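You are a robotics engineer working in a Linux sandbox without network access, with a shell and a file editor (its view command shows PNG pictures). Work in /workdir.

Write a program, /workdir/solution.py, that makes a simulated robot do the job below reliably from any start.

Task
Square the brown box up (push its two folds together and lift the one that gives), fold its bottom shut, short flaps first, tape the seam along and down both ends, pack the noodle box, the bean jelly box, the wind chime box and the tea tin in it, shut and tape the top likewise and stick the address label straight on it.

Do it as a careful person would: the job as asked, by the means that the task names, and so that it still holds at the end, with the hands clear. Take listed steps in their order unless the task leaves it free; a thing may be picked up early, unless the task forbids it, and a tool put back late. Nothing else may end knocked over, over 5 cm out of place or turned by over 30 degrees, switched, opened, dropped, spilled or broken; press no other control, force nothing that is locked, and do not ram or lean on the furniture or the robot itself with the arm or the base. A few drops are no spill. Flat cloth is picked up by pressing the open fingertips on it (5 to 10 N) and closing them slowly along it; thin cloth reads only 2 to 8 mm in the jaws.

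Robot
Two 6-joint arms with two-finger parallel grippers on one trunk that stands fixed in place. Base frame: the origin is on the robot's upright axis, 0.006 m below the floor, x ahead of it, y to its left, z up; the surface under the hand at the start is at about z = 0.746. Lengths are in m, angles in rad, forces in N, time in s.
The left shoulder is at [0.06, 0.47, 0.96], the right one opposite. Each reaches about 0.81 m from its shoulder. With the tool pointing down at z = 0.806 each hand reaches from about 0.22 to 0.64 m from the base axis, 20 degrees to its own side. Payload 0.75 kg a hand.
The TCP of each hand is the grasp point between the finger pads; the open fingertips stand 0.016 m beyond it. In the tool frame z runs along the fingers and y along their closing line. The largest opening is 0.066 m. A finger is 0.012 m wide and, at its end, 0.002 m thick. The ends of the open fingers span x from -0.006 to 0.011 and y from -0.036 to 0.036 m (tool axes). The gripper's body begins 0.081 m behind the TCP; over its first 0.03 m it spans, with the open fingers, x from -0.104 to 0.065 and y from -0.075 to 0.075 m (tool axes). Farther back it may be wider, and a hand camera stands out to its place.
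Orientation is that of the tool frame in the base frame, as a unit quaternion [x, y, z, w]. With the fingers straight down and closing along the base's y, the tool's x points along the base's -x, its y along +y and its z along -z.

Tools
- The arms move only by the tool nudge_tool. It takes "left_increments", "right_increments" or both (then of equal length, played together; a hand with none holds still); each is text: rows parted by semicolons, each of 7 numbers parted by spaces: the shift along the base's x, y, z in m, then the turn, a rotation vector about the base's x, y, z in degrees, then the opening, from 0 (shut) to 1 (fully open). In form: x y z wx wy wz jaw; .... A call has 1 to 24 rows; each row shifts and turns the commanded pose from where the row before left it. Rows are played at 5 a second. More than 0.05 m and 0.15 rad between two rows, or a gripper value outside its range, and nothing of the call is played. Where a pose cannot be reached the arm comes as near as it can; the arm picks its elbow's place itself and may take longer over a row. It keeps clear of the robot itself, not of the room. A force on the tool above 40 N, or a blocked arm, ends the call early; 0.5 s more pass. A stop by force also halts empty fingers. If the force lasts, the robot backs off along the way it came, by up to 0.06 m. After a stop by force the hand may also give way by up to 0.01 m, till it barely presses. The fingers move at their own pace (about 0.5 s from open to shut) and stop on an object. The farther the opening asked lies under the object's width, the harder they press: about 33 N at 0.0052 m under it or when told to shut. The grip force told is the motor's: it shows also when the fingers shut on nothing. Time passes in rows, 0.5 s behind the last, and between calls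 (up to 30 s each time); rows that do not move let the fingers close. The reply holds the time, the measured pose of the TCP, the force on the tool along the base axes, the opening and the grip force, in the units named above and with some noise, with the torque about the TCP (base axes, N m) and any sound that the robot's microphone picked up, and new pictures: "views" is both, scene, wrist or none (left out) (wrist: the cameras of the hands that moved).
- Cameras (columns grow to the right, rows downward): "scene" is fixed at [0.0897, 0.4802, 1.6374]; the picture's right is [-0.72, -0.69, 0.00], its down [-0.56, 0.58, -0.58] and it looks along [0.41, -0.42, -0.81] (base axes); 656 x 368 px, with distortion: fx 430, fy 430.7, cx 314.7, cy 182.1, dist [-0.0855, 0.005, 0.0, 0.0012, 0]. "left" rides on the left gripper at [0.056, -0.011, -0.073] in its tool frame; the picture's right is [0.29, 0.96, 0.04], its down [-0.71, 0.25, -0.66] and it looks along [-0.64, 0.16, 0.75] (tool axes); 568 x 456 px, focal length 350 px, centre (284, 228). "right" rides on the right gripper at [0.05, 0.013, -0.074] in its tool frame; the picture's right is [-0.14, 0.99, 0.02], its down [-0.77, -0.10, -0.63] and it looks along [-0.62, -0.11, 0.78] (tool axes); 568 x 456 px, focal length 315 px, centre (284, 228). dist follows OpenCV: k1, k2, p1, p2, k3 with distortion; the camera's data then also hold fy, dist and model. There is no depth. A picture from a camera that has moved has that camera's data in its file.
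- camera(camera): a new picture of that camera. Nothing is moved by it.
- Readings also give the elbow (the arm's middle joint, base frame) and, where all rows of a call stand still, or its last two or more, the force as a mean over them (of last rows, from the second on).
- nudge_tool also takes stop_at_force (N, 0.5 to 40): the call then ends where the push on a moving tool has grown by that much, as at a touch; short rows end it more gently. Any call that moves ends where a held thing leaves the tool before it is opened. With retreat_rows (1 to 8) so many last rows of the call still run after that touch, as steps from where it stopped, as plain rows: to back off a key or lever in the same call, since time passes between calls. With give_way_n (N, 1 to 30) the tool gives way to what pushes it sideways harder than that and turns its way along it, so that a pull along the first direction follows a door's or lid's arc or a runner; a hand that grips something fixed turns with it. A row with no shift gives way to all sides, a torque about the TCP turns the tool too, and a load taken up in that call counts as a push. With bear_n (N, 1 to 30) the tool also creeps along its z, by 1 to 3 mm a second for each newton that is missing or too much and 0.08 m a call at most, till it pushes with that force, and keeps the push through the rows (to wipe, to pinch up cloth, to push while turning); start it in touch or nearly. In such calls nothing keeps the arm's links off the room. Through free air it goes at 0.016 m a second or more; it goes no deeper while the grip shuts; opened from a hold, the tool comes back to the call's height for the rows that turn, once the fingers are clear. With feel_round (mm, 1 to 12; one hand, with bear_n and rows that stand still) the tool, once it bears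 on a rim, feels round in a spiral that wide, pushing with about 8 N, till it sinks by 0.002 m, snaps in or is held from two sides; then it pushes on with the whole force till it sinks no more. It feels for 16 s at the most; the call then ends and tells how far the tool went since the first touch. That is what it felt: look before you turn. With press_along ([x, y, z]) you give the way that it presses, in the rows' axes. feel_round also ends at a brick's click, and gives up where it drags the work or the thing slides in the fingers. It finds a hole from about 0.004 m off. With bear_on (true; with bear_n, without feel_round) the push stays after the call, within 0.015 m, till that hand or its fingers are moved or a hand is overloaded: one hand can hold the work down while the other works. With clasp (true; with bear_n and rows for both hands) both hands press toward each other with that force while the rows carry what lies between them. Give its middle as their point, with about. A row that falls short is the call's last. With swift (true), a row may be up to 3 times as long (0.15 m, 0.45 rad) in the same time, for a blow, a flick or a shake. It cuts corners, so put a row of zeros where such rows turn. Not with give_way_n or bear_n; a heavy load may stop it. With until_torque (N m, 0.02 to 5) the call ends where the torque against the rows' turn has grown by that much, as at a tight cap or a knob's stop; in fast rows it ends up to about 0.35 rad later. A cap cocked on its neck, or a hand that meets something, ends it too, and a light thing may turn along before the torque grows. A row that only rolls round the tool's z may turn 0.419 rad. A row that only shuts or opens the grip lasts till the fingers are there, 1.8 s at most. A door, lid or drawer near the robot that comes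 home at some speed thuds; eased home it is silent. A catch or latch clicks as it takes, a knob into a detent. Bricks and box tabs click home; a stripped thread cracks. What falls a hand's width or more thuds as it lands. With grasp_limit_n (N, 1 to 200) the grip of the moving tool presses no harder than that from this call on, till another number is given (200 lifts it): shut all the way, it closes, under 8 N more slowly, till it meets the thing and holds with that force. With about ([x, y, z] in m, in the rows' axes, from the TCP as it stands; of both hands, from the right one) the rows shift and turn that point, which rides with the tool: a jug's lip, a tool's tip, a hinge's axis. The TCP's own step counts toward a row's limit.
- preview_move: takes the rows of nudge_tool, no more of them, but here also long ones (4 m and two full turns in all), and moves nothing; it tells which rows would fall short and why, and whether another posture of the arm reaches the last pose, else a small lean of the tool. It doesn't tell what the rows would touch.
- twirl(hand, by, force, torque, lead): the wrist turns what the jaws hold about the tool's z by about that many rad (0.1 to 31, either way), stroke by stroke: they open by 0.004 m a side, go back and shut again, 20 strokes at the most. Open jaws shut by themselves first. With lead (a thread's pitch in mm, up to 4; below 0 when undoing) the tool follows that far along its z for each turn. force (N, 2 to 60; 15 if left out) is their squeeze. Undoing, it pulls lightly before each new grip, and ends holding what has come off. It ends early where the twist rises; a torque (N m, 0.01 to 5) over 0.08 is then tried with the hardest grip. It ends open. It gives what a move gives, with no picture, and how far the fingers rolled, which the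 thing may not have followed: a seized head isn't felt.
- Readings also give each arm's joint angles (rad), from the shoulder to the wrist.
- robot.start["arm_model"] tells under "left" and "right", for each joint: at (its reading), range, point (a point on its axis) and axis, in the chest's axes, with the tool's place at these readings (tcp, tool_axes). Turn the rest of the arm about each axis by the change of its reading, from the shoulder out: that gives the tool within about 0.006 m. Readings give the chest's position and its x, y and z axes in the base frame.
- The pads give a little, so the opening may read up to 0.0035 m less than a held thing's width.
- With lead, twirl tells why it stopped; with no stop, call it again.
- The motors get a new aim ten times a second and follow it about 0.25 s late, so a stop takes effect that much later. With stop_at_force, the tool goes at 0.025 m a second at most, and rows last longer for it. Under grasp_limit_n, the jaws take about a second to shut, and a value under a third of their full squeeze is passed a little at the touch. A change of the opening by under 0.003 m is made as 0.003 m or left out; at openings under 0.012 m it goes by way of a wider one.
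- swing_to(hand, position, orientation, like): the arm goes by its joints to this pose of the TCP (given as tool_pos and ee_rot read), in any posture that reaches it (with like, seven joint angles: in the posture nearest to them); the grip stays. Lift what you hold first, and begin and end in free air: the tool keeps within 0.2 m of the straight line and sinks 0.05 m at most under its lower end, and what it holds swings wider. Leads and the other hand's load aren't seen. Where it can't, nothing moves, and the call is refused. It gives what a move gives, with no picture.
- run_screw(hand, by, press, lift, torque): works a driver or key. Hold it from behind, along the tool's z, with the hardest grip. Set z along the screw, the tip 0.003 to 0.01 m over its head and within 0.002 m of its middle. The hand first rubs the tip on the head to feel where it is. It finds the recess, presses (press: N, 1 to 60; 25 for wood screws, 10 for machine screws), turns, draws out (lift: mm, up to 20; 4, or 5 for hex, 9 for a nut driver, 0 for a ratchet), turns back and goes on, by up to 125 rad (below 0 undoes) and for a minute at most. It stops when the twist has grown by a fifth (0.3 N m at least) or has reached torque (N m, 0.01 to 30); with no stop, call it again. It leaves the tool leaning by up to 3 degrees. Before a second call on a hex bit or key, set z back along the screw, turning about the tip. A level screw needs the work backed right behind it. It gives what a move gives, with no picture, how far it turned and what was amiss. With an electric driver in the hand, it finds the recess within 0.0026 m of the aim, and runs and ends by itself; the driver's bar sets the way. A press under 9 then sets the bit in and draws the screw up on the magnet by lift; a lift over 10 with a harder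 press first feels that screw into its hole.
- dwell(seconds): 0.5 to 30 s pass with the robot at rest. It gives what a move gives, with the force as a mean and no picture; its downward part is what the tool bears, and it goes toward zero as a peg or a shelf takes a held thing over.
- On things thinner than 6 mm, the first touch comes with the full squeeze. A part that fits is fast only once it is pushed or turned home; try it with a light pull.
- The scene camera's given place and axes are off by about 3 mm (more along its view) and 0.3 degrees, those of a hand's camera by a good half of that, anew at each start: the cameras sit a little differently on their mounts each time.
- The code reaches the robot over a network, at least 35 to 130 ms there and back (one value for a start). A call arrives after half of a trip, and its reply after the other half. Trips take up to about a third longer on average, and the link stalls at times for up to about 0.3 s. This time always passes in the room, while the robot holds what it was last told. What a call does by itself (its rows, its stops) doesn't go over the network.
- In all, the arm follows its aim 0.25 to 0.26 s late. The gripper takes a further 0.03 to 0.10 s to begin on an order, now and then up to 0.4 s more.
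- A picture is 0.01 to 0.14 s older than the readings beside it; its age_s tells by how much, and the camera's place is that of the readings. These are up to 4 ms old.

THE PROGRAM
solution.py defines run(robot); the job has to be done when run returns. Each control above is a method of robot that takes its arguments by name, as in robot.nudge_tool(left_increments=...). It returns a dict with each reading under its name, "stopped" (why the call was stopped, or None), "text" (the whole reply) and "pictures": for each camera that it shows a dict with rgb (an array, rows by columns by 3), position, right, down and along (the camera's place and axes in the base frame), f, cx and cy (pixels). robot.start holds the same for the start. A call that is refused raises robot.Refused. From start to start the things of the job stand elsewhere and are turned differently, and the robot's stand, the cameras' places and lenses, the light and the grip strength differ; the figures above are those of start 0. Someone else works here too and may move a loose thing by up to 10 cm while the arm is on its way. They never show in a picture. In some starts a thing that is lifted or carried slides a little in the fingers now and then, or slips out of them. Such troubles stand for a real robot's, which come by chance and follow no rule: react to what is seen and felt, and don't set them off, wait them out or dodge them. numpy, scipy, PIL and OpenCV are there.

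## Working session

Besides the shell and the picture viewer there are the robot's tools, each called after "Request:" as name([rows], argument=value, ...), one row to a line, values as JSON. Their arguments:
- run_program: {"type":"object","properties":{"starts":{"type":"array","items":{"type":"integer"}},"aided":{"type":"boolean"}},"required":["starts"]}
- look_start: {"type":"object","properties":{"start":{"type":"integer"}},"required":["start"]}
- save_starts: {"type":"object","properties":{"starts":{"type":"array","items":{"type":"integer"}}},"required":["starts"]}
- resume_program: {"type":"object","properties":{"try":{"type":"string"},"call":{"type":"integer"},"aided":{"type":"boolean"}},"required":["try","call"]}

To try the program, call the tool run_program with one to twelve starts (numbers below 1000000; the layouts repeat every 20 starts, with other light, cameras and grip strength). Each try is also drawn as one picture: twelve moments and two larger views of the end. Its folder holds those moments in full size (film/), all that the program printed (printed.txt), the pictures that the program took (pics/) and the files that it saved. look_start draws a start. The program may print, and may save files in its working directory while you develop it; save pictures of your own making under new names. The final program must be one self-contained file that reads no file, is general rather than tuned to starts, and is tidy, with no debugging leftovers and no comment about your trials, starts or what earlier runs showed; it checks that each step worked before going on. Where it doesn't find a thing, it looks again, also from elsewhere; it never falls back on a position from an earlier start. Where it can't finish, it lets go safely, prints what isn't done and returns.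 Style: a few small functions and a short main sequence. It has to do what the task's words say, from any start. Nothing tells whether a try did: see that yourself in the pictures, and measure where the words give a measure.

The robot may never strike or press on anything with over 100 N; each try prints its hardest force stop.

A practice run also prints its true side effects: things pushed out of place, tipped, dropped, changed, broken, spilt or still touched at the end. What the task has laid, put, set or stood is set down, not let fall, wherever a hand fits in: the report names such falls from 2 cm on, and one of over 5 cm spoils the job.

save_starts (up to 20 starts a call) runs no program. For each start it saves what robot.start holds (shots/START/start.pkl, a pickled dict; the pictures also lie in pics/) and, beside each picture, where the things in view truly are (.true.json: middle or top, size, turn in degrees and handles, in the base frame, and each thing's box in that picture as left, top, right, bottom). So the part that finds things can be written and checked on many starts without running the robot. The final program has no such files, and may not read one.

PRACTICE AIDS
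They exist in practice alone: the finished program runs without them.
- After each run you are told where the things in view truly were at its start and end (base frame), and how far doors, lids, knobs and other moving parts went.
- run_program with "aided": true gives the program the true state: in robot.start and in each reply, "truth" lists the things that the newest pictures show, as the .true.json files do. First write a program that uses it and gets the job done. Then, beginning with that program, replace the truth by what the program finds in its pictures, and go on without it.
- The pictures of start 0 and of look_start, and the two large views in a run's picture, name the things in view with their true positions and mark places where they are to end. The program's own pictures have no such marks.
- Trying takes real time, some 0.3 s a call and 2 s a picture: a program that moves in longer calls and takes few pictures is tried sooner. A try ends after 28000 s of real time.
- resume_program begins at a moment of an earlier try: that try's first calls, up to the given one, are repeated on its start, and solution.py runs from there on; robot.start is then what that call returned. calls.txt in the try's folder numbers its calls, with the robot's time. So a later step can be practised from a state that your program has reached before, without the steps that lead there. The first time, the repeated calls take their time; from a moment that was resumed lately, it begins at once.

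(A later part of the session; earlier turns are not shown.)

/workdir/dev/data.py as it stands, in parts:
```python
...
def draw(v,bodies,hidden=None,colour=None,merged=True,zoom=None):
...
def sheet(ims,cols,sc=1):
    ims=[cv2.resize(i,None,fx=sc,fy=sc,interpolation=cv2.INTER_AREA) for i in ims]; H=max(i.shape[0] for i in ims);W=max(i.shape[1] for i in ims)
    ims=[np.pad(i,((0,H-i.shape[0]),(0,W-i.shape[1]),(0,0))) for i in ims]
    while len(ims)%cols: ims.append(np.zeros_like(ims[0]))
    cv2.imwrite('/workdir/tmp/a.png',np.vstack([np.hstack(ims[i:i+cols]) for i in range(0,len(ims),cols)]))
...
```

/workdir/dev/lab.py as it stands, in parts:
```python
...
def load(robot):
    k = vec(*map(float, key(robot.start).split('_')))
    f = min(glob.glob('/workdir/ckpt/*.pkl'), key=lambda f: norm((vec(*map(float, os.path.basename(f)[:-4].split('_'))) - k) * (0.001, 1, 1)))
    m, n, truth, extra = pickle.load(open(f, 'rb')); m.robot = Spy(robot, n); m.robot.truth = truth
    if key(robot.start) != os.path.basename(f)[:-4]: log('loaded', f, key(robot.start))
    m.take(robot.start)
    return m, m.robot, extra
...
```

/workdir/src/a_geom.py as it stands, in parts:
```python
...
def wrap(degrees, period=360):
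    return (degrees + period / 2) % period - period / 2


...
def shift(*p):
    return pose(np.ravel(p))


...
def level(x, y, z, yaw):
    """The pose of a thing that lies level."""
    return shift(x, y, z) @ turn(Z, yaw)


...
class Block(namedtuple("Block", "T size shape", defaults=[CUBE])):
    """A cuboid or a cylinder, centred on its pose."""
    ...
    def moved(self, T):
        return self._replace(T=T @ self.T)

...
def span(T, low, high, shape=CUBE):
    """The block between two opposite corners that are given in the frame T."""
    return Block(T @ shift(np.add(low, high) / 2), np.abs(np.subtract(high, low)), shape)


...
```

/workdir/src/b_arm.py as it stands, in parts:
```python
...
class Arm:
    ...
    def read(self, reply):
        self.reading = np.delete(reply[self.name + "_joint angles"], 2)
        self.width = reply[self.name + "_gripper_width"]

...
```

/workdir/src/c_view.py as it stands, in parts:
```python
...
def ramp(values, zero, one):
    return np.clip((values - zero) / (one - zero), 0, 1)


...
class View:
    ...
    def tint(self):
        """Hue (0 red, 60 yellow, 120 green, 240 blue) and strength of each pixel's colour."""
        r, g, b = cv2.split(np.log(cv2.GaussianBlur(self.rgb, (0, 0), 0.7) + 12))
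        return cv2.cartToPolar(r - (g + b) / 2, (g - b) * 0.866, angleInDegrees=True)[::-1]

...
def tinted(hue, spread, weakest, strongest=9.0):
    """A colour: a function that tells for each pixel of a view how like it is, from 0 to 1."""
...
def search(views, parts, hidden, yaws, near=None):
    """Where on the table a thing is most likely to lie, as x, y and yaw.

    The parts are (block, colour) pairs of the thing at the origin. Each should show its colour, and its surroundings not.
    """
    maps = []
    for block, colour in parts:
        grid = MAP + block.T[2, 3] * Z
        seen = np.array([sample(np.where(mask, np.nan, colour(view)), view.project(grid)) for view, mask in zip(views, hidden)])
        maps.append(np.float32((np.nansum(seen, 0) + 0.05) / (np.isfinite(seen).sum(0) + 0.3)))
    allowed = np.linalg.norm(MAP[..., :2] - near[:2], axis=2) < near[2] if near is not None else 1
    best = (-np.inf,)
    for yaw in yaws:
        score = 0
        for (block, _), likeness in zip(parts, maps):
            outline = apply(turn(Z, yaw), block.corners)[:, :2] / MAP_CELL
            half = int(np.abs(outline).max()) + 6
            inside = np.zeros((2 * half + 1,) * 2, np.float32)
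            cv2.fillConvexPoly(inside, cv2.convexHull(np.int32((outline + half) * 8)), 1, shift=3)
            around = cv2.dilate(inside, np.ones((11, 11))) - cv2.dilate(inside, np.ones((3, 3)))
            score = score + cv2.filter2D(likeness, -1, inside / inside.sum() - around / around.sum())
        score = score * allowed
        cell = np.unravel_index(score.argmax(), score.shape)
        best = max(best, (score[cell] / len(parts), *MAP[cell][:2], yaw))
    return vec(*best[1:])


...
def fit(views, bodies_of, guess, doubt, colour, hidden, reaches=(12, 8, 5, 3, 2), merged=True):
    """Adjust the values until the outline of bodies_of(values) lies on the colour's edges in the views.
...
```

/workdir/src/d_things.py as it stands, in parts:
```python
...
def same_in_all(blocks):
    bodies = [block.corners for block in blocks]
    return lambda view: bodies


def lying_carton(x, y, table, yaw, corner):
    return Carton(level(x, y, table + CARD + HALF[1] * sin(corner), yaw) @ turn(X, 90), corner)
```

```bash
cd /workdir && for f in dev/exp_survey.py dev/exp_square.py dev/exp_letdown.py dev/exp_stand.py dev/exp_fold.py dev/exp_straddle.py; do echo "## $f"; cat $f; done
```

```text
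## dev/exp_survey.py
import sys; sys.path.insert(0,'/workdir/dev')
from lab import *
def gazing(arm,target,side,elevation,distance,roll):
    az=np.degrees(np.arctan2(*(target-arm.shoulder)[1::-1]))+side*arm.sign
    d=vec(cos(elevation)*cos(az),cos(elevation)*sin(az),-sin(elevation))
    eye=arm.camera[:3,3]
    return pointing(target-distance*d,d,np.cross(Z,d))@turn(Z,roll*arm.sign)@inv(pointing(eye,(.005,0,.035)-eye,Y))
@guard
def run(robot):
    spy=Spy(robot); m=Motion(spy); L,R=m.arms; out=[]
    spy.truth={t['name']:t for t in robot.start.get('truth',[])}
    blocks=[span(BASE,(-1,-1,0),(1,1,.83))]
    def snap(name,tag):
        r=spy.camera(camera=name); out.append(dict(tag=tag,cam=name,pic=r['pictures'][name],states={a.name:(a.reading,a.width) for a in m.arms},truth=r['truth']))
    for a in m.arms: m.swing(a,PARKED)
    for c in('scene','left','right'): snap(c,'park')
    t=spy.truth.get('brown box back wall'); c=vec(*t['centre'])+(0,.08,0) if t else vec(.43,-.04,.75)
    for a in m.arms:
        for p in ((.35,.3),(.58,.3),(.45,.48)) if a is L else ((.33,-.33),(.52,-.42)):
            plan=a.choose(lambda side,el:[gazing(a,vec(*p,.75),side,el,.42,0)],blocks,side=(0,20,-20),el=(70,80,60))
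            m.travel(a,plan.q,blocks); m.wait(.5); snap(a.name,'side'); log(a.name,p,plan.cost,plan.choice,a.goal,err(a))
        for s in ((0,68,.36,0),(45,55,.36,-30),(0,45,.36,-90),(0,50,.33,0),(-45,55,.36,30),(0,45,.36,90)):
            plan=a.choose(lambda ds,de:[gazing(a,c,s[0]+ds,s[1]+de,*s[2:])],blocks,ds=(0,15,-15),de=(0,8,-8))
            m.travel(a,plan.q,blocks); m.wait(.5); snap(a.name,'cal'); log(a.name,s,plan.cost,plan.choice,a.goal,err(a))
        m.travel(a,PARKED,blocks)
    snap('scene','end')
    pickle.dump(dict(start=robot.start,views=out,truth=spy.truth),open('survey.pkl','wb'))
## dev/exp_square.py
import sys; sys.path.insert(0,'/workdir/dev')
from lab import *
@guard
def run(robot):
    spy=Spy(robot); m=Motion(spy,robot.start); L,R=m.arms
    L.offset=vec(-0.2,-0.1,0.1,0,0.6,-1.1)*0.03; R.offset=vec(0.1,0.1,-0.1,0,-0.3,1.2)*0.03
    for a in m.arms: a.camera=camera_mount(a.name,robot.start); m.swing(a,vec(0.3,-0.3,1.9,0,1.4,0.3))
    B=flat(0.408,0.0,0.732,-92.3)@shift(0.08,0,0)
    CORNER=shift(-0.002,0,0.016)
    def hand(a,half,w,t,roll=0): return B@shift(0,0,w)@turn(X,roll)@pointing((a.sign*half,0,0),(-a.sign*sin(t),0,-cos(t)),-a.sign*Y)@inv(CORNER)
    def both(*steps,speed=0.06): m.move({a:[hand(a,*s) for s in steps] for a in m.arms},speed)
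    m.by_joints({a:a.ik(hand(a,0.205,0.1,25),a.goal) for a in m.arms})
    both((0.205,0.03,25)); m.settle(L,R)
    m.move({L:[hand(L,0.202,0.004,20)],R:[hand(R,0.205,0.008,20)]},0.05); log(err(L),err(R))
    m.move({L:[hand(L,0.185,0.004,20)],R:[hand(R,0.185,0.008,20)]},0.03); log(err(L),err(R),L.force,R.force)
    def st(a,roll=0):
        D=np.sqrt(0.23**2+0.16**2+2*0.23*0.16*cos(a)); h=0.23*0.16*sin(a)/D
        return D/2+np.interp(a,[10,50],[-0.010,-0.001]),h+0.005,np.interp(a,[20,80],[20,85]),roll
    for a0,a1 in ((2,10),(10,30),(30,60),(60,90),(90,120),(120,140)):
        both(*[st(a) for a in np.linspace(a0,a1,5)[1:]]); log(a1,err(L),err(R),L.force,R.force)
        log(box_state(spy,('scene','left','right')[:3 if a1>50 else 1]))
        if a1 in (60,140): save(m,a1,B=B)
    for a in (130,120,110,100,90,80,70):
        both(st(a)); log(a,box_state(spy))
## dev/exp_letdown.py
import sys; sys.path.insert(0,'/workdir/dev')
from lab import *
@guard
def run(robot):
    m,spy,e=load(robot); L,R=m.arms; B=e['B']
    CORNER=shift(-0.002,0,0.016)
    def hand(arm,a,tilt,t,foot):
        # foot: u of the corner on the table; tilt: of the front wall
        p=vec(foot,0,.005)+(vec(-cos(tilt),0,sin(tilt))*.23 if arm is L else vec(cos(a-tilt),0,sin(a-tilt))*.16)
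        return B@pointing(p,(-arm.sign*sin(t),0,-cos(t)),-arm.sign*Y)@inv(CORNER)
    def sym(a):
        D=np.sqrt(0.23**2+0.16**2+2*0.23*0.16*cos(a)); tilt=np.degrees(np.arcsin(.16*sin(a)/D)); return tilt,.23*cos(tilt)-D/2
    m.take(spy.dwell(seconds=20))
    for a in (130,120,110,100,90,85,80,75,70,60):
        tilt,foot=sym(max(a,90)); k=np.interp(a,[85,125],[0,1])
        m.move({L:[hand(L,a,tilt*k,45+40*k,foot)],R:[hand(R,a,tilt*k,85,foot)]},.05); log(a,box_state(spy))
    m.move({L:[shift(0,.03,.05)@L.aim],R:[shift(0,-.03,.02)@R.aim]})
    for k in range(2): m.take(spy.dwell(seconds=10)); log(box_state(spy))
    if not DRY: T,a=true_box(spy); log(ptxt(T),a)
    save(m,'tube',B=B)
## dev/exp_stand.py
import sys; sys.path.insert(0,'/workdir/dev')
from lab import *
@guard
def run(robot):
    m,spy,e=load(robot); L,R=m.arms
    T=flat(.418,-.024,.815,-90.8)@turn(X,90)
    def clasp(T,gap): return {a:tip(T,(a.sign*(.119+gap),.03,0),(-a.sign*cos(15),-sin(15),0),a.sign*Z) for a in m.arms}
    def both(*steps,speed=.08): m.move({a:[s[a] for s in steps] for a in m.arms},speed)
    both(clasp(T,.03)); m.settle(L,R); both(clasp(T,-.007),speed=.04); log(box_state(spy),err(L),err(R))
    U=shift(0,0,.095)@T
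    both(clasp(U,-.007)); log(box_state(spy))
    both(*[clasp(U@turn(X,-r),-.007) for r in range(15,91,15)]); log(box_state(spy),L.goal,R.goal)
    S=flat(.38,-.04,.732+.1317,-90)
    both(clasp(shift(0,0,.03)@S,-.007),clasp(S,-.007)); log(box_state(spy))
    both(clasp(S,.03),speed=.04); log(box_state(spy))
    if not DRY: S,a=true_box(spy); log(ptxt(S),a)
    save(m,'stand',S=S)
    def flap(ang,r=.06,t=50): return {a:tip(S,(a.sign*(.115-r*sin(ang)+.006*cos(ang)),0,.0465+r*cos(ang)+.006*sin(ang)),(-a.sign*sin(t),0,-cos(t)),-a.sign*Y) for a in m.arms}
    both(flap(-20))
    for a0,a1 in ((-20,30),(30,60),(60,90),(90,110),(110,130)):
        both(*[flap(x,.06,np.interp(x,[30,130],[50,25])) for x in np.linspace(a0,a1,4)[1:]]); log(a1,box_state(spy),err(L),err(R))
        if a1==90: save(m,'short90',S=S)
    both(flap(100,.06,30),flap(70,.06,40),flap(40),flap(10),flap(-20)); log(box_state(spy))
## dev/exp_fold.py
import sys; sys.path.insert(0,'/workdir/dev')
from lab import *
@guard
def run(robot):
    m,spy,e=load(robot); L,R=m.arms; S=e['S']
    def both(*steps,speed=.08): m.move({a:[s[a] for s in steps] for a in m.arms},speed)
    def flap(ang,r=.06,t=50,half=.115,h=.0465): return {a:tip(S,(a.sign*(half-r*sin(ang)+.006*cos(ang)),0,h+r*cos(ang)+.006*sin(ang)),(-a.sign*sin(t),0,-cos(t)),-a.sign*Y) for a in m.arms}
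    f=lambda *xs:[flap(x,np.interp(x,[90,150],[.06,.045]),np.interp(x,[30,130,160],[50,25,18])) for x in xs]
    for x in (140,150,160,175):
        both(*f(100,115,130,x)); m.take(spy.dwell(seconds=8)); log(box_state(spy)[:40],err(L),err(R)); both(*f(130,110,90,65)); log(x,box_state(spy))
    both(*f(30,0)); 
    L.jaw=R.jaw=0
    def clasp(T,gap,half): return {a:tip(T@shift(a.sign*(half+gap),0,.01)@turn(Z,-.6*(yaw_of(T)+90)),(0,0,0),(-a.sign*cos(35),0,-sin(35)),-a.sign*Y) for a in m.arms}
    up=lambda c,h:{a:shift(0,0,h)@T for a,T in c.items()}
    both(up(clasp(S,.03,.119),.1),clasp(S,.03,.119)); both(clasp(S,-.007,.119),speed=.04)
    both(*[clasp(S@turn(Z,-x),-.007,.119) for x in (0,15,30,45)]); S=S@turn(Z,-45); both(clasp(S,-.007,.119),clasp(S,.03,.119))
    log(box_state(spy))
    both(clasp(S@turn(Z,30),.06,.119),clasp(S@turn(Z,60),.05,.119)); S=S@turn(Z,90); both(clasp(S,.05,.084)); log(box_state(spy))
    both(clasp(S,-.007,.084),speed=.04)
    both(*[clasp(S@turn(Z,-x),-.007,.084) for x in (0,15,30)]); S=flat(.40,0,.8637,-90); both(clasp(S,-.007,.084),clasp(S,-.007,.084),clasp(S,.03,.084))
    log(box_state(spy))
    if not DRY: S,a=true_box(spy); S=S@turn(Z,90); log(ptxt(S),a)
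    save(m,'turned',S=S)
    g=lambda *xs:[flap(x,.05,50,.08,.0505) for x in xs]
    L.jaw=R.jaw=1; both(*g(-30))
    for xs in ((0,15,30),(45,60),(75,90),(100,),(110,)):
        both(*g(*xs)); log(xs,box_state(spy),err(L),err(R))
    both(*g(95)); save(m,'long',S=S)
    for t in (1,10,20):
        both(*g(50,75,95)); m.take(spy.dwell(seconds=t)); both(*g(75,50,20)); log(t,box_state(spy))
## dev/exp_straddle.py
import sys; sys.path.insert(0,'/workdir/dev')
from lab import *
@guard
def run(robot):
    m,spy,e=load(robot); L,R=m.arms; S=e['S']
    def flap(a,ang,r=.05,t=50,half=.08,h=.0505): return tip(S,(a.sign*(half-r*sin(ang)+.006*cos(ang)),0,h+r*cos(ang)+.006*sin(ang)),(-a.sign*sin(t),0,-cos(t)),-a.sign*Y)
    m.go(L,flap(L,70),flap(L,45),flap(L,25))
    def strad(x,z,roll): return S@shift(x,-.08,.0545+z)@turn(Y,-roll)@tip(np.eye(4),(.034,0,0),(0,sin(35),-cos(35)),-X)
    m.go(L,shift(0,.02,.05)@L.aim,strad(-.06,.07,25)); log(box_state(spy))
    m.go(L,strad(-.04,.04,35),strad(-.034,.01,20),strad(-.034,-.006,0),speed=.06); log(box_state(spy,('scene','left')),err(L),L.force)
    m.go(R,shift(0,-.05,.08)@R.aim); log(box_state(spy))
    G=flat(0.432,-0.417,0.732,-4)
    GRIP=e['GRIP']=pointing((-0.037,-0.017,0.021),-Z,Y)@inv(TIP); H=G@GRIP
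    R.jaw=.6; m.by_joints({R:R.ik(shift(0,0,.15)@H,vec(0,0,1,0,1.5,0))}); m.go(R,shift(0,0,.06)@H); m.settle(R); m.go(R,H,speed=.05);m.set_jaw(R,0,200,3)
    m.go(R,shift(0,0,.03)@H,speed=.03)
    if not DRY: S,a=true_box(spy); S=e['S']=S@turn(Z,90); log(ptxt(S),a)
    def gun(y,z,lean): return S@pointing((0,y,.0545+z),X,Y)@turn(Z,lean)@shift(-ROLLER0)@GRIP
    m.by_joints({R:R.ik(shift(0,0,.2)@G@turn(X,60)@GRIP,R.goal)},.1)
    m.by_joints({R:R.ik(shift(0,-.2,0)@gun(.15,.03,0),R.goal)},.15); m.go(R,gun(.15,.03,0),gun(.15,-.05,-10)); m.settle(R)
    log(box_state(spy,('scene','left','right')),thing(spy,'red tape gun'),apply(R.at@inv(GRIP),(0,0,.029)))
    save(m,'tape0',**e)
```

```bash
cd /workdir && for f in dev/exp_tape.py dev/exp_cage.py dev/exp_spread.py dev/exp_label.py dev/exp_stick.py dev/dry.py show.sh last.sh; do echo "## $f"; cat $f; done
```

```text
## dev/exp_tape.py
import sys; sys.path.insert(0,'/workdir/dev')
from lab import *
@guard
def run(robot):
    m,spy,e=load(robot); L,R=m.arms; S=e['S']
    def flap(a,ang,r=.05,t=50,half=.08,h=.0505): return tip(S,(a.sign*(half-r*sin(ang)+.006*cos(ang)),0,h+r*cos(ang)+.006*sin(ang)),(-a.sign*sin(t),0,-cos(t)),-a.sign*Y)
    m.go(L,flap(L,70),flap(L,45),flap(L,25))
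    def strad(x,z,roll): return S@shift(x,-.08,.0545+z)@turn(Y,-roll)@tip(np.eye(4),(.034,0,0),(0,sin(35),-cos(35)),-X)
    m.go(L,shift(0,.02,.05)@L.aim,strad(-.06,.07,25)); log(box_state(spy))
    m.go(L,strad(-.04,.04,35),strad(-.034,.01,20),strad(-.034,-.006,0),speed=.06); log(box_state(spy,('scene','left')),err(L),L.force)
    m.go(R,shift(0,-.05,.08)@R.aim); log(box_state(spy))
    G=flat(0.432,-0.417,0.732,-4)
    GRIP=e['GRIP']=pointing((-0.037,-0.017,0.021),-Z,Y)@inv(TIP); H=G@GRIP
    R.jaw=.6; m.by_joints({R:R.ik(shift(0,0,.15)@H,vec(0,0,1,0,1.5,0))}); m.go(R,shift(0,0,.06)@H); m.settle(R); m.go(R,H,speed=.05);m.set_jaw(R,0,200,3)
    m.go(R,shift(0,0,.03)@H,speed=.03)
    if not DRY: S,a=true_box(spy); S=e['S']=S@turn(Z,90); log(ptxt(S),a)
    def gun(y,z,lean): return S@pointing((0,y,.0545+z),X,Y)@turn(Z,lean)@shift(-ROLLER0)@GRIP
    m.by_joints({R:R.ik(shift(0,0,.2)@G@turn(X,60)@GRIP,R.goal)},.1)
    m.by_joints({R:R.ik(shift(0,-.2,0)@gun(.14,.03,6),R.goal)},.15); m.go(R,gun(.14,.03,6),gun(.142,-.05,6)); m.settle(R)
    save(m,'tape0',**e)
    def rep(s,cams=('scene','left')):
        st=box_state(spy,cams); log(s,st,'roller',(apply(inv(S)@R.at@inv(GRIP),ROLLER0)*1000-(0,0,54.5)).round(),R.force,[n for n in spy.truth if 'tape' in n])
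    def go(*w): m.go(R,*w,speed=.03)
    go(gun(.128,-.05,6)); rep('press')
    go(gun(.128,-.02,6)); rep('up')
    go(gun(.128,0,6),gun(.125,.006,6)); go(gun(.119,.008,6),gun(.10,.006,6)); rep('corner')
    go(gun(.05,.006,6)); rep('top')
    go(gun(0,.006,6)); rep('mid')
    save(m,'tape1',**e)
## dev/exp_cage.py
import sys; sys.path.insert(0,'/workdir/dev')
from lab import *
@guard
def run(robot):
    m,spy,e=load(robot); L,R=m.arms; S=e['S']
    def both(*steps,speed=.08): m.move({a:[s[a] for s in steps] for a in m.arms},speed)
    def rep(s):
        if not DRY: T,a=true_box(spy); log(s,ptxt(T),'%.1f'%a,err(L),err(R))
    def cage(T,gap):
        b={L:np.interp(yaw_of(T),[-90,-40],[22,45]),R:np.interp(yaw_of(T),[-90,-40],[20,55])}
        return {a:tip(T@turn(Z,90-90*a.sign)@shift(.119-.033*sin(b[a]),-.084+.033*cos(b[a]),0)@turn(Z,-b[a]),(gap,0,0),(-cos(30),0,-sin(30)),-Y) for a in m.arms}
    both(cage(S,.04)); both(cage(S,.002),speed=.05); rep('in')
    S2=flat(.42,-.03,S[2,3],-40)
    both(*[cage(blend(S,S2,t),.002) for t in np.linspace(0,1,6)]); rep('turned')
    both(*[cage(blend(S2,S,t),.002) for t in np.linspace(0,1,6)]); rep('back')
    both(cage(S,.04)); 
    def out(ang,r=.055,z=0): return {a:tip(S,(a.sign*(.115+r*sin(ang)-.006*cos(ang)),0,z+.0465+r*cos(ang)+.003*sin(ang)),(0,0,-1),-a.sign*Y) for a in m.arms}
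    def one(*steps): m.go(R,*[s[R] for s in steps],speed=.08)
    one(out(90,.08,.11),out(-20,z=.06),out(-20))
    for xs in ((0,15),(30,),(45,60),(75,90),(105,),(120,)):
        one(*[out(x) for x in xs]); log(xs,box_state(spy),err(R))
    m.take(spy.dwell(seconds=2))
    one(*[out(x) for x in (90,60,30,0)]); log(box_state(spy))
    m.take(spy.dwell(seconds=30)); log(box_state(spy))
    def flap(ang,r=.06,t=50,half=.115,h=.0465): return {a:tip(S,(a.sign*(half-r*sin(ang)+.006*cos(ang)),0,h+r*cos(ang)+.006*sin(ang)),(-a.sign*sin(t),0,-cos(t)),-a.sign*Y) for a in m.arms}
    one(flap(-20,.12,20),flap(-55,.12,40),flap(-85,.11,50),flap(-85,.065))
    for xs in ((-60,),(-45,-30),(-15,0),(30,60,75,90,105)):
        one(*[flap(x) for x in xs]); log(xs,box_state(spy),err(R))
    m.take(spy.dwell(seconds=3)); one(flap(70),flap(40),flap(0)); log(box_state(spy))
## dev/exp_spread.py
import sys; sys.path.insert(0,'/workdir/dev')
from lab import *
@guard
def run(robot):
    m,spy,e=load(robot); L,R=m.arms; S=e['S']
    def both(*steps,speed=.08): m.move({a:[s[a] for s in steps] for a in m.arms},speed)
    def rep(s):
        if not DRY: T,a=true_box(spy); log(s,ptxt(T),'%.1f'%a,err(L),err(R))
    def cage(T,gap):
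        b={L:np.interp(yaw_of(T),[-90,-40],[22,45]),R:np.interp(yaw_of(T),[-90,-40],[20,55])}
        return {a:tip(T@turn(Z,90-90*a.sign)@shift(.119-.033*sin(b[a]),-.084+.033*cos(b[a]),0)@turn(Z,-b[a]),(gap,0,0),(-cos(30),0,-sin(30)),-Y) for a in m.arms}
    def out(ang,r=.055,z=0): return {a:tip(S,(a.sign*(.115+r*sin(ang)-.006*cos(ang)),0,z+.0465+r*cos(ang)+.003*sin(ang)),(-a.sign*sin(15),0,-cos(15)),-a.sign*Y) for a in m.arms}
    one=both
    one(out(90,.06,.10),out(-20,z=.045),out(-20))
    for xs in ((0,15),(30,),(45,60),(75,90),(105,),(120,)):
        one(*[out(x) for x in xs]); log(xs,box_state(spy)[:36],err(L),err(R),R.force)
    m.take(spy.dwell(seconds=2))
    one(*[out(x) for x in (90,60,30,0)]); log(box_state(spy))
    m.take(spy.dwell(seconds=30)); log(box_state(spy))
    def flap(ang,r=.06,t=50,half=.115,h=.0465): return {a:tip(S,(a.sign*(half-r*sin(ang)+.006*cos(ang)),0,h+r*cos(ang)+.006*sin(ang)),(-a.sign*sin(t),0,-cos(t)),-a.sign*Y) for a in m.arms}
    one(flap(-20,.12,20),flap(-55,.12,40),flap(-85,.11,50),flap(-85,.065))
    for xs in ((-60,),(-45,-30),(-15,0),(30,60,75,90,105)):
        one(*[flap(x) for x in xs]); log(xs,box_state(spy)[:36],err(L),err(R),R.force)
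    m.take(spy.dwell(seconds=3)); one(flap(70),flap(40),flap(0)); log(box_state(spy))
## dev/exp_label.py
import sys; sys.path.insert(0,'/workdir/dev')
from lab import *
@guard
def run(robot):
    m,spy,e=load(robot); L,R=m.arms; S=e['S']; GRIP=e['GRIP']
    def gun(y,z,lean): return S@pointing((0,y,.0545+z),X,Y)@turn(Z,lean)@shift(-ROLLER0)@GRIP
    m.go(R,gun(-.2,.08,20),shift(.2,-.2,0)@gun(-.2,.08,10))
    G=flat(0.432,-0.417,0.732,-4)
    m.by_joints({R:R.ik(shift(0,0,.2)@G@turn(X,60)@GRIP,R.goal)}); m.by_joints({R:R.ik(shift(0,0,.04)@G@GRIP,R.goal)},.1); m.go(R,G@GRIP,speed=.04); m.set_jaw(R,.066); R.trim*=0; m.go(R,shift(0,0,.25)@G@GRIP)
    Lb=flat(.567,.223,.807,-92)
    m.by_joints({R:R.ik(cam_at(R,(.52,.22,.81),(0,1,-.35),.36,X),R.goal)})
    def hold(y,z,p=25): return tip(Lb,(0,y,z),(0,cos(p),-sin(p)),Z)
    def rep(s,cams=('left','right')):
        for c in cams: spy.camera(camera=c)
        log(s,spy.n,{k:v for k,v in spy.truth.get('address label',{}).items() if k not in('name','box')},L.width,err(L),m.reply['left_torque'])
    L.jaw=.5; m.by_joints({L:L.ik(hold(-.08,.12),L.goal)}); m.go(L,hold(-.08,.005)); m.settle(L); rep('before')
    save(m,'label0',**e)
    m.go(L,hold(-.043,-.002),speed=.04); m.set_jaw(L,0,200,3); rep('pinch')
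    m.go(L,hold(-.048,.015),speed=.03); rep('lift')
    m.go(L,hold(-.07,.04),speed=.03); rep('pull')
    m.go(L,hold(-.10,.10),speed=.03); rep('pull')
    m.go(L,hold(-.12,.18),speed=.06); rep('pull')
    save(m,'label1',**e)
## dev/exp_stick.py
import sys; sys.path.insert(0,'/workdir/dev')
from lab import *
@guard
def run(robot):
    m,spy,e=load(robot); L,R=m.arms
    Lb=flat(.36,.036,.9175,-90)
    def hold(y,z,p=30): return tip(Lb,(0,y,z),(0,cos(p),-sin(p)),Z)
    def press(y,z,x=0): return tip(Lb,(x,y,z),(-sin(35),0,-cos(35)),-Y)
    def rep(s,cams=('left',)):
        for c in cams: spy.camera(camera=c)
        t=spy.truth.get('address label',{})
        log(s,spy.n,{k:v for k,v in t.items() if k not in('name','box','size')},L.width,err(L),err(R),R.force)
    R.jaw=0
    m.by_joints({R:R.ik(press(.07,.08,.1),R.goal)})
    m.go(L,*[hold(y,z) for y,z in ((-.025,.07),(-.027,.055),(-.034,.04),(-.039,.025))],speed=.03); rep('down')
    m.go(R,press(.04,.04)); m.settle(R); m.go(R,press(.04,-.008),speed=.03); rep('pressed',('scene',))
    m.set_jaw(L,.013); rep('open')
    m.go(L,hold(-.05,.027),speed=.03); rep('back')
    m.go(L,hold(-.075,.03),speed=.03); rep('back')
    m.go(L,hold(-.12,.08),speed=.03); rep('up')
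    m.go(R,press(.04,.04)); rep('off')
    save(m,'label3',**e)
    for y in (0,-.04):
        m.go(R,press(y,.03),press(y,-.008),speed=.05); m.go(R,press(y,.03)); rep('press %.2f'%y,('right',))
## dev/dry.py
"""Kinematics-only dry run of solution.py: python3 dev/dry.py START | ckptfile"""
import sys,os,pickle,copy; sys.path.insert(0,'/workdir/dev'); sys.path.insert(0,'/workdir')
os.makedirs('/workdir/tmp/dry',exist_ok=True); arg=sys.argv[1]; os.chdir('/workdir/tmp/dry'); open('log.txt','w')
import lab; from lab import *
lab.DRY=True
class Fake:
    class Refused(Exception): pass
    def __init__(s,start): s.start=start; s.state=dict(start); s.arms={n:Arm(n,start) for n in('left','right')}; s.t=0
    def out(s,pics={}): return dict(s.state,pictures=pics,text='taken',stopped=None,truth=[],clock=s.t)
    def put(s,a,near):
        q=a.ik(a.command,near); a.reading=q; q=q+a.sag(q); s.state[a.name+'_joint angles']=np.insert(q,2,0)
    def swing_to(s,hand,position,orientation,like):
        a=s.arms[hand]; a.command=pose(position,Rotation.from_quat(orientation).as_matrix()); s.put(a,np.delete(like,2)); s.t+=2; return s.out()
    def nudge_tool(s,**k):
        for n,a in s.arms.items():
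            rows=[r for r in k.get(n+'_increments','').split(';') if r]
            for r in rows:
                v=vec(*r.split()); a.command=pose(a.command[:3,3]+v[:3],rot(np.radians(v[3:6]))@a.command[:3,:3]); s.put(a,a.reading); s.state[n+'_gripper_width']=v[6]*.066
            if rows: N=len(rows)
        s.t+=N/5+.6; return s.out()
    def dwell(s,seconds): s.t+=seconds; return s.out()
    def camera(s,camera): return s.out({camera:s.start['pictures'][camera]})
if arg.isdigit(): f=Fake(pickle.load(open(f'/workdir/shots/{arg}/start.pkl','rb')))
else:
    f=Fake(pickle.load(open('/workdir/shots/7/start.pkl','rb')))
    name=[l.split()[-1] for l in open('/workdir/ckpt/index.txt') if l.split()[0]==arg][-1]
    m=pickle.load(open('/workdir/ckpt/'+name+'.pkl','rb'))[0]; f.start=dict(m.reply,pictures=f.start['pictures']); f.state=dict(m.reply)
    for a in m.arms: f.arms[a.name].command=a.command; f.arms[a.name].reading=a.reading
import solution; solution.run(f)
txt=open('log.txt').read()
print(txt if len(sys.argv)>2 else txt[txt.find('  File'):] if '  File' in txt else 'dry ok', 't=%.0f'%f.t)
## show.sh
#!/bin/bash
# show.sh cols scale pattern [last n]
cd /workdir; R=$(./last.sh); cat $R/log.txt; rm -f tmp/a.png; python3 dev/mont.py tmp/a.png $1 $2 $(ls $R/pics/*$3.png | grep -v /000_ | tail -n ${4:-99})
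## last.sh
#!/bin/bash
ls -d /workdir/runs/* | tail -1
```

View /workdir/start0/pics/000_scene.png

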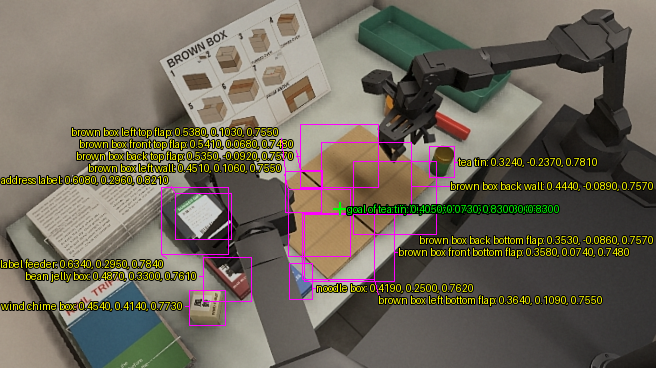

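```bash
cd /workdir && cat > tmp/v.py <<'E'
import sys,time; sys.path.insert(0,'/workdir/dev')
from data import *
D=pickle.load(open('/workdir/tmp/cal.pkl','rb'))
for s,arms,V,T,p in D: print(s,[(v.cam[0],v.tag) for v in V][:3],len(V))
s,arms,V,T,p=D[1]
print({k:v for k,v in T.items() if k in('noodle box','tea tin','red tape gun','address label','label feeder','box leaflet')})
print(list(T))
sheet([np.ascontiguousarray(v.rgb.clip(0,255).astype(np.uint8)[...,::-1]) for v in V if v.tag in('side','park') and v.cam!='scene'][1:],3,.8)
E
rm -f tmp/a.png; python3 tmp/v.py
```

```text
101 [('s', 'park'), ('l', 'park'), ('r', 'park')] 21
102 [('s', 'park'), ('l', 'park'), ('r', 'park')] 21
110 [('s', 'park'), ('l', 'park'), ('r', 'park')] 21
113 [('s', 'park'), ('l', 'park'), ('r', 'park')] 21
117 [('s', 'park'), ('l', 'park'), ('r', 'park')] 21
18 [('s', 'park'), ('l', 'park'), ('r', 'park')] 21
3 [('s', 'park'), ('l', 'park'), ('r', 'park')] 21
5 [('s', 'park'), ('l', 'park'), ('r', 'park')] 21
{'noodle box': {'name': 'noodle box', 'centre': [0.429, 0.162, 0.75], 'size': [0.054, 0.182, 0.034], 'yaw': -96.0, 'tilt': 0, 'foot_top_z': [0.733, 0.768]}, 'tea tin': {'name': 'tea tin', 'centre': [0.292, -0.268, 0.768], 'size': [0.051, 0.051, 0.069], 'yaw': -104.0, 'tilt': 0, 'foot_top_z': [0.733, 0.802]}, 'address label': {'name': 'address label', 'centre': [0.606, 0.189, 0.808], 'size': [0.076, 0.114, 0.0], 'yaw': -100.0, 'tilt': 0, 'foot_top_z': [0.808, 0.809]}, 'red tape gun': {'name': 'red tape gun', 'centre': [0.506, -0.442, 0.762], 'size': [0.307, 0.125, 0.058], 'yaw': -29.0, 'tilt': 0, 'foot_top_z': [0.733, 0.791], 'handles': [[0.416, -0.412, 0.762]]}, 'label feeder': {'name': 'label feeder', 'centre': [0.631, 0.185, 0.771], 'size': [0.12, 0.118, 0.075], 'yaw': -100.0, 'tilt':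 0, 'foot_top_z': [0.733, 0.808]}}
['brown box', 'noodle box', 'brown box inside', 'bean jelly box', 'wind chime box', 'tea tin', 'address label', 'brown box back bottom flap', 'brown box back wall', 'brown box front bottom flap', 'brown box right wall', 'brown box left bottom flap', 'brown box left wall', 'brown box back top flap', 'brown box right top flap', 'brown box front top flap', 'red tape gun', 'magazine bundle', 'label feeder', 'brown box left top flap', 'recycling crate', 'brown box right bottom flap']
```

View /workdir/tmp/a.png

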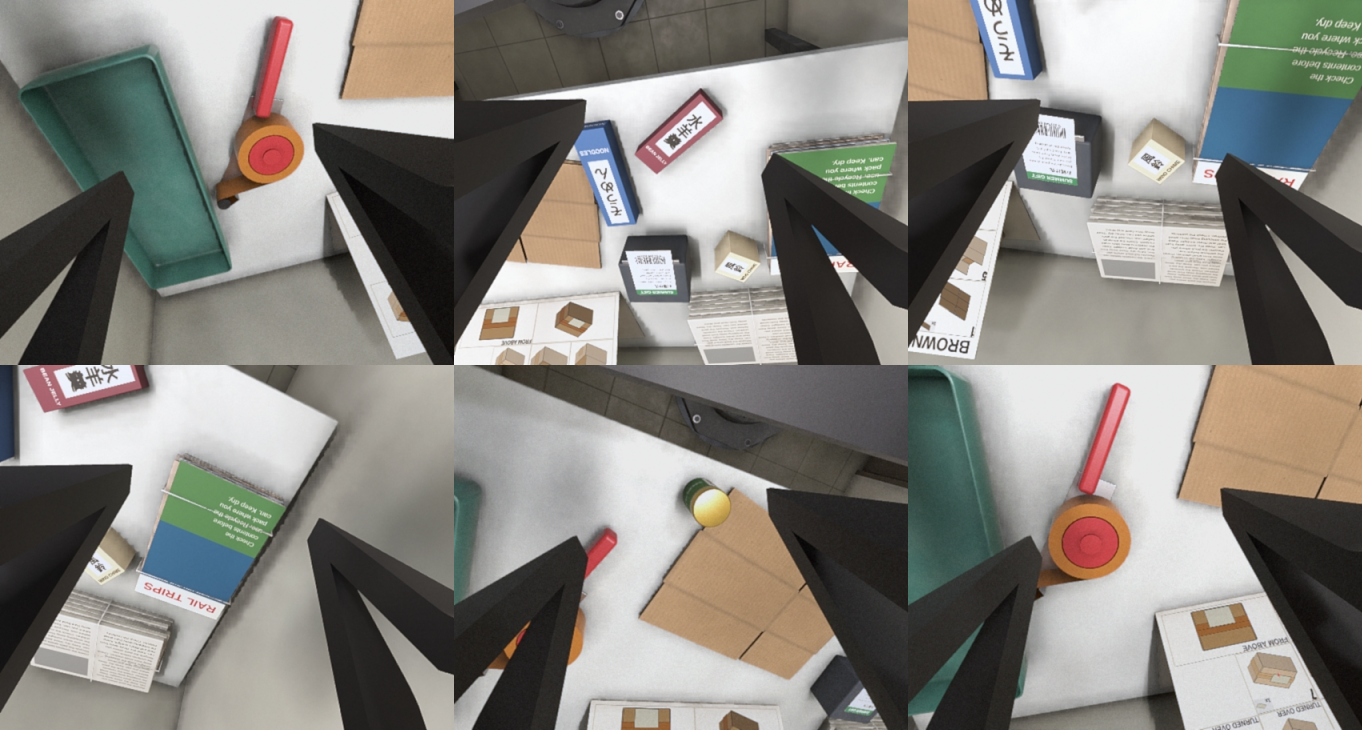

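```bash
cd /workdir && cat >> src/d_things.py <<'E'
def either(*colours):
    return lambda view: np.max([colour(view) for colour in colours], axis=0)


def white(view):
    return ramp(view.lightness, 0.72, 0.86) * ramp(view.tint[1], 0.2, 0.12)


BLUE, WINE, CREAM = tinted(217, 12, 0.3), tinted(-1, 16, 0.27, 0.62), tinted(45, 14, 0.11, 0.3)
GREEN, GOLD, MINT = tinted(103, 20, 0.2), tinted(52, 12, 0.25), tinted(145, 18, 0.15)
RED, ORANGE = tinted(2, 13, 0.62), tinted(35, 11, 0.75)

# marks tell a thing from others; the outline of its body, in its colour, tells exactly where it is
Kind = namedtuple("Kind", "name size yaws colour marks body bulk")


def good(name, size, colour, shape=CUBE):
    def body(size):
        return [Block(shift(0, 0, size[2] / 2), size, shape)]
    yaws = [0] if shape is DRUM else range(0, 90 if size[0] == size[1] else 180, 6)
    return Kind(name, vec(*size), yaws, colour, [(body(vec(*size))[0], colour)], body, body)


NOODLES = good("noodle box", (0.17, 0.05, 0.032), BLUE)
JELLY = good("bean jelly box", (0.125, 0.044, 0.03), WINE)
CHIME = good("wind chime box", (0.055, 0.055, 0.054), CREAM)
TIN = good("tea tin", (0.05, 0.05, 0.07), either(GREEN, GOLD), DRUM)

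HANDLE = span(BASE, (-0.153, -0.028, 0.014), (-0.023, -0.006, 0.044))
ROLL = span(BASE, (-0.017, -0.045, 0.005), (0.091, 0.063, 0.054), DRUM)
HUB = span(BASE, (-0.001, -0.029, 0.054), (0.075, 0.047, 0.055), DRUM)
ROLLER = span(BASE, (0.1295, -0.0625, 0.003), (0.1535, -0.0385, 0.055), DRUM)
NOSE = span(BASE, (0.06, -0.055, 0.0), (0.14, -0.015, 0.055))
GUN = Kind("tape gun", vec(), range(0, 360, 6), either(RED, ORANGE), [(HUB, RED), (HANDLE, RED)],
           lambda size: [ROLL, HANDLE], lambda size: [ROLL, HANDLE, ROLLER, NOSE])

SHEET = span(BASE, (-0.038, -0.057, 0.075), (0.038, 0.057, 0.0755))
FEEDER = span(BASE, (-0.06, -0.033, 0), (0.06, 0.085, 0.075))
LABEL = Kind("address label", vec(), range(-180, 0, 6), either(white, MINT),
             [(SHEET, either(white, MINT)), (span(BASE, (-0.038, 0.037, 0.075), (0.038, 0.057, 0.075)), MINT), (FEEDER, dark)],
             lambda size: [SHEET], lambda size: [SHEET, FEEDER])
E
cat > tmp/things.py <<'E'
import sys,time; sys.path.insert(0,'/workdir/dev')
from data import *
D=pickle.load(open('/workdir/tmp/cal.pkl','rb'))
K={'n':(NOODLES,'noodle box',90,180),'j':(JELLY,'bean jelly box',90,180),'c':(CHIME,'wind chime box',0,90),'t':(TIN,'tea tin',0,1e-3),'g':(GUN,'red tape gun',0,360),'l':(LABEL,'address label',0,360)}
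def locate(kind,views,table,blocks):
    hidden=[v.hidden(blocks) for v in views]
    g=search(views,[(b.moved(shift(0,0,table)),c) for b,c in kind.marks],hidden,kind.yaws)
    def bodies(p): return same_in_all([b.moved(level(p[0],p[1],table,p[2])) for b in kind.body(p[3:])])
    p,c=fit(views,bodies,np.r_[g,kind.size],np.r_[.01,.01,10,kind.size*.05],kind.colour,hidden)
    return g,p,c,bodies(p)
ims=[]
for k in sys.argv[1]:
  kind,name,dy,per=K[k]
  for s,arms,V,T,P in D:
    t=time.time(); box=lying_carton(*P[:4],2); views=[v for v in V if v.tag in('side','end','park')]
    g,p,c,b=locate(kind,views,P[2],[]); tr=T[name]
    e=lambda g: np.r_[((g[:2]-tr['centre'][:2])*1e3),wrap(g[2]-tr['yaw']-dy,per)].round(1)
    print(k,s,'%.1fs'%(time.time()-t),e(g),e(p),(p[3:]*1e3).round(),tr['size'] if len(p)>3 else '',c.sum(0),'%.0f%%'%(100*c[:,1].sum()/c[:,0].sum()))
    if len(sys.argv)>2:
        for i in np.argsort(-c[:,0])[:2]: ims.append(draw(views[i],b(None),colour=kind.colour if sys.argv[2]=='c' else None,zoom=200))
if ims: sheet(ims,8)
E
python3 - <<'E'
import re
p='/workdir/src/c_view.py'; s=open(p).read()
s=s.replace("inside / inside.sum() - around / around.sum())","inside / inside.sum() - 1.7 * around / around.sum())")
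open(p,'w').write(s)
E
rm -f tmp/a.png; python3 tmp/things.py njctgl v
```

```text
n 101 0.4s [-1.  4.  1.] [-1.   3.2  0.1] [165.  47.  31.] [0.049, 0.165, 0.031] [225 221] 98%
n 102 0.4s [-65.  48. -84.] [-61.   57.1 -89. ] [167.  50.  32.] [0.054, 0.182, 0.034] [115  24] 21%
n 110 0.3s [ 4. -4.  0.] [ 0.9 -0.2  0.1] [170.  49.  31.] [0.05, 0.17, 0.032] [198 181] 91%
n 113 0.4s [-6. 17. 17.] [-9.1 16.9 20.6] [171.  51.  32.] [0.05, 0.169, 0.032] [181  22] 12%
n 117 0.3s [-75.   3. -37.] [-82.2  -1.9 -32.4] [168.  50.  32.] [0.051, 0.174, 0.033] [216  29] 13%
n 18 0.3s [148. 333. -85.] [150.2 331.1 -83.6] [142.  51.  31.] [0.053, 0.182, 0.034] [158  57] 36%
n 3 0.3s [-8. -5. -1.] [ 3.4  1.2 -0.5] [176.  51.  34.] [0.052, 0.177, 0.033] [117 103] 88%
n 5 0.3s [-1. -6. -1.] [-1.1 -1.6 -0.2] [162.  47.  31.] [0.048, 0.163, 0.031] [226 222] 98%
j 101 0.3s [ 0.  3. -1.] [-0.   3.   0.5] [121.  41.  30.] [0.043, 0.122, 0.029] [183 164] 90%
j 102 0.3s [ -6. -19.  19.] [-11.4 -17.3  16.3] [127.  44.  30.] [0.047, 0.134, 0.032] [114  36] 32%
j 110 0.3s [  0.  23. -22.] [-12.9   8.5 -23.5] [124.  44.  30.] [0.044, 0.125, 0.03] [160  43] 27%
j 113 0.3s [-1.  1.  2.] [-3.5  0.5  0.5] [123.  43.  31.] [0.044, 0.124, 0.03] [173 145] 84%
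j 117 0.3s [ -4. -11.  -3.] [-3.4  3.2  0.1] [126.  44.  30.] [0.045, 0.128, 0.031] [117 103] 88%
j 18 0.3s [-4. -2. -2.] [-1.9 -0.   0.6] [134.  48.  29.] [0.047, 0.134, 0.032] [200 185] 92%
j 3 0.3s [ -1.  21. -20.] [ 5.   6.5 -0.3] [119.  45.  30.] [0.046, 0.13, 0.031] [174 151] 87%
j 5 0.3s [ 0. -6. -4.] [-0.7 -2.6 -0.1] [119.  42.  29.] [0.042, 0.12, 0.029] [67 64] 96%
c 101 0.2s [ -7. -21.   2.] [-1.4  0.9  1.3] [54. 56. 54.] [0.052, 0.054, 0.052] [139  50] 36%
c 102 0.3s [-18. -13. -45.] [ -5.6  -7.6 -32.6] [56. 56. 56.] [0.058, 0.06, 0.058] [113  37] 33%
c 110 0.2s [ -2.   4. -10.] [-1.1  0.9 -0.1] [55. 52. 53.] [0.054, 0.056, 0.054] [171 101] 59%
c 113 0.2s [-6. -1. -3.] [-4.2  0.5 -0.2] [53. 53. 54.] [0.054, 0.056, 0.054] [145 111] 77%
c 117 0.2s [-276.  383.  -29.] [-275.3  383.1  -28.7] [55. 55. 54.] [0.055, 0.057, 0.055] [26  4] 15%
c 18 0.2s [456. 332.  -9.] [452.7 334.6  -7.2] [56. 57. 54.] [0.058, 0.06, 0.058] [96 33] 34%
c 3 0.2s [ 524. -113.   37.] [ 528.5 -107.5   37.2] [55. 55. 55.] [0.056, 0.058, 0.056] [83  8] 10%
c 5 0.2s [-98.  22.  33.] [-95.4  22.7  24.5] [53. 56. 54.] [0.052, 0.054, 0.052] [59 20] 34%
t 101 0.2s [6. 4. 0.] [ 3.1  5.8 -0. ] [48. 48. 69.] [0.048, 0.048, 0.067] [127 109] 86%
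t 102 0.2s [ 0. 10.  0.] [-6.3  0.7  0. ] [50. 51. 70.] [0.051, 0.051, 0.069] [32 28] 88%
t 110 0.2s [12.  7.  0.] [4.8 1.7 0. ] [50. 50. 70.] [0.049, 0.049, 0.071] [32 25] 78%
t 113 0.2s [0. 1. 0.] [ 0.3  1.9 -0. ] [49. 49. 70.] [0.048, 0.048, 0.072] [77 49] 64%
t 117 0.2s [11. 15. -0.] [-2.2  2.3  0. ] [51. 51. 67.] [0.051, 0.051, 0.067] [54 47] 87%
t 18 0.2s [6. 2. 0.] [-1.3  0.6 -0. ] [50. 51. 67.] [0.05, 0.05, 0.07] [156 133] 85%
t 3 0.2s [14. -1.  0.] [3.1 1.3 0. ] [48. 49. 69.] [0.05, 0.05, 0.067] [122 109] 89%
t 5 0.2s [  5. -24.   0.] [-0.9  0.3  0. ] [50. 49. 67.] [0.05, 0.05, 0.067] [74 63] 85%
g 101 0.7s [4. 6. 1.] [4.5 8.  0.1] []  [265 184] 69%
g 102 0.7s [-6.  0. -1.] [-5.4 -2.  -0.6] []  [252 144] 57%
g 110 0.7s [ 5. -1. -2.] [4.8 1.8 0.7] []  [316 247] 78%
g 113 0.7s [4. 9. 3.] [1.3 3.9 2.1] []  [298 157] 53%
g 117 0.6s [-1.  3.  2.] [-1.   2.9  0.5] []  [208 139] 67%
g 18 0.7s [ 2.  1. -1.] [-0.3  0.5  0.2] []  [262 188] 72%
g 3 0.7s [6. 0. 0.] [3.3 1.9 0.4] []  [264 235] 89%
g 5 0.7s [ 4.  0. -1.] [-0.6  1.8  0.5] []  [275 238] 87%
l 101 0.7s [2. 4. 2.] [-1.1  4.5  0.9] []  [115 101] 88%
l 102 0.6s [ 2. -7. -8.] [-1.5 -7.4 -1.4] []  [102  93] 91%
l 110 0.6s [ 6.  4. -8.] [0.  0.8 0.2] []  [93 87] 94%
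l 113 0.6s [0. 8. 3.] [-2.   1.3  0.9] []  [117  96] 82%
l 117 0.6s [-3. -1.  1.] [-6.5  5.2  0. ] []  [124 114] 92%
l 18 0.6s [ 2. -1. -5.] [-2.4  0.1  0.2] []  [113 103] 91%
l 3 0.7s [ 9.  4. -1.] [ 3.4  1.2 -0.3] []  [78 71] 91%
l 5 0.6s [ 4. -3.  0.] [-2.4 -1.5  0.1] []  [135 134] 99%
```

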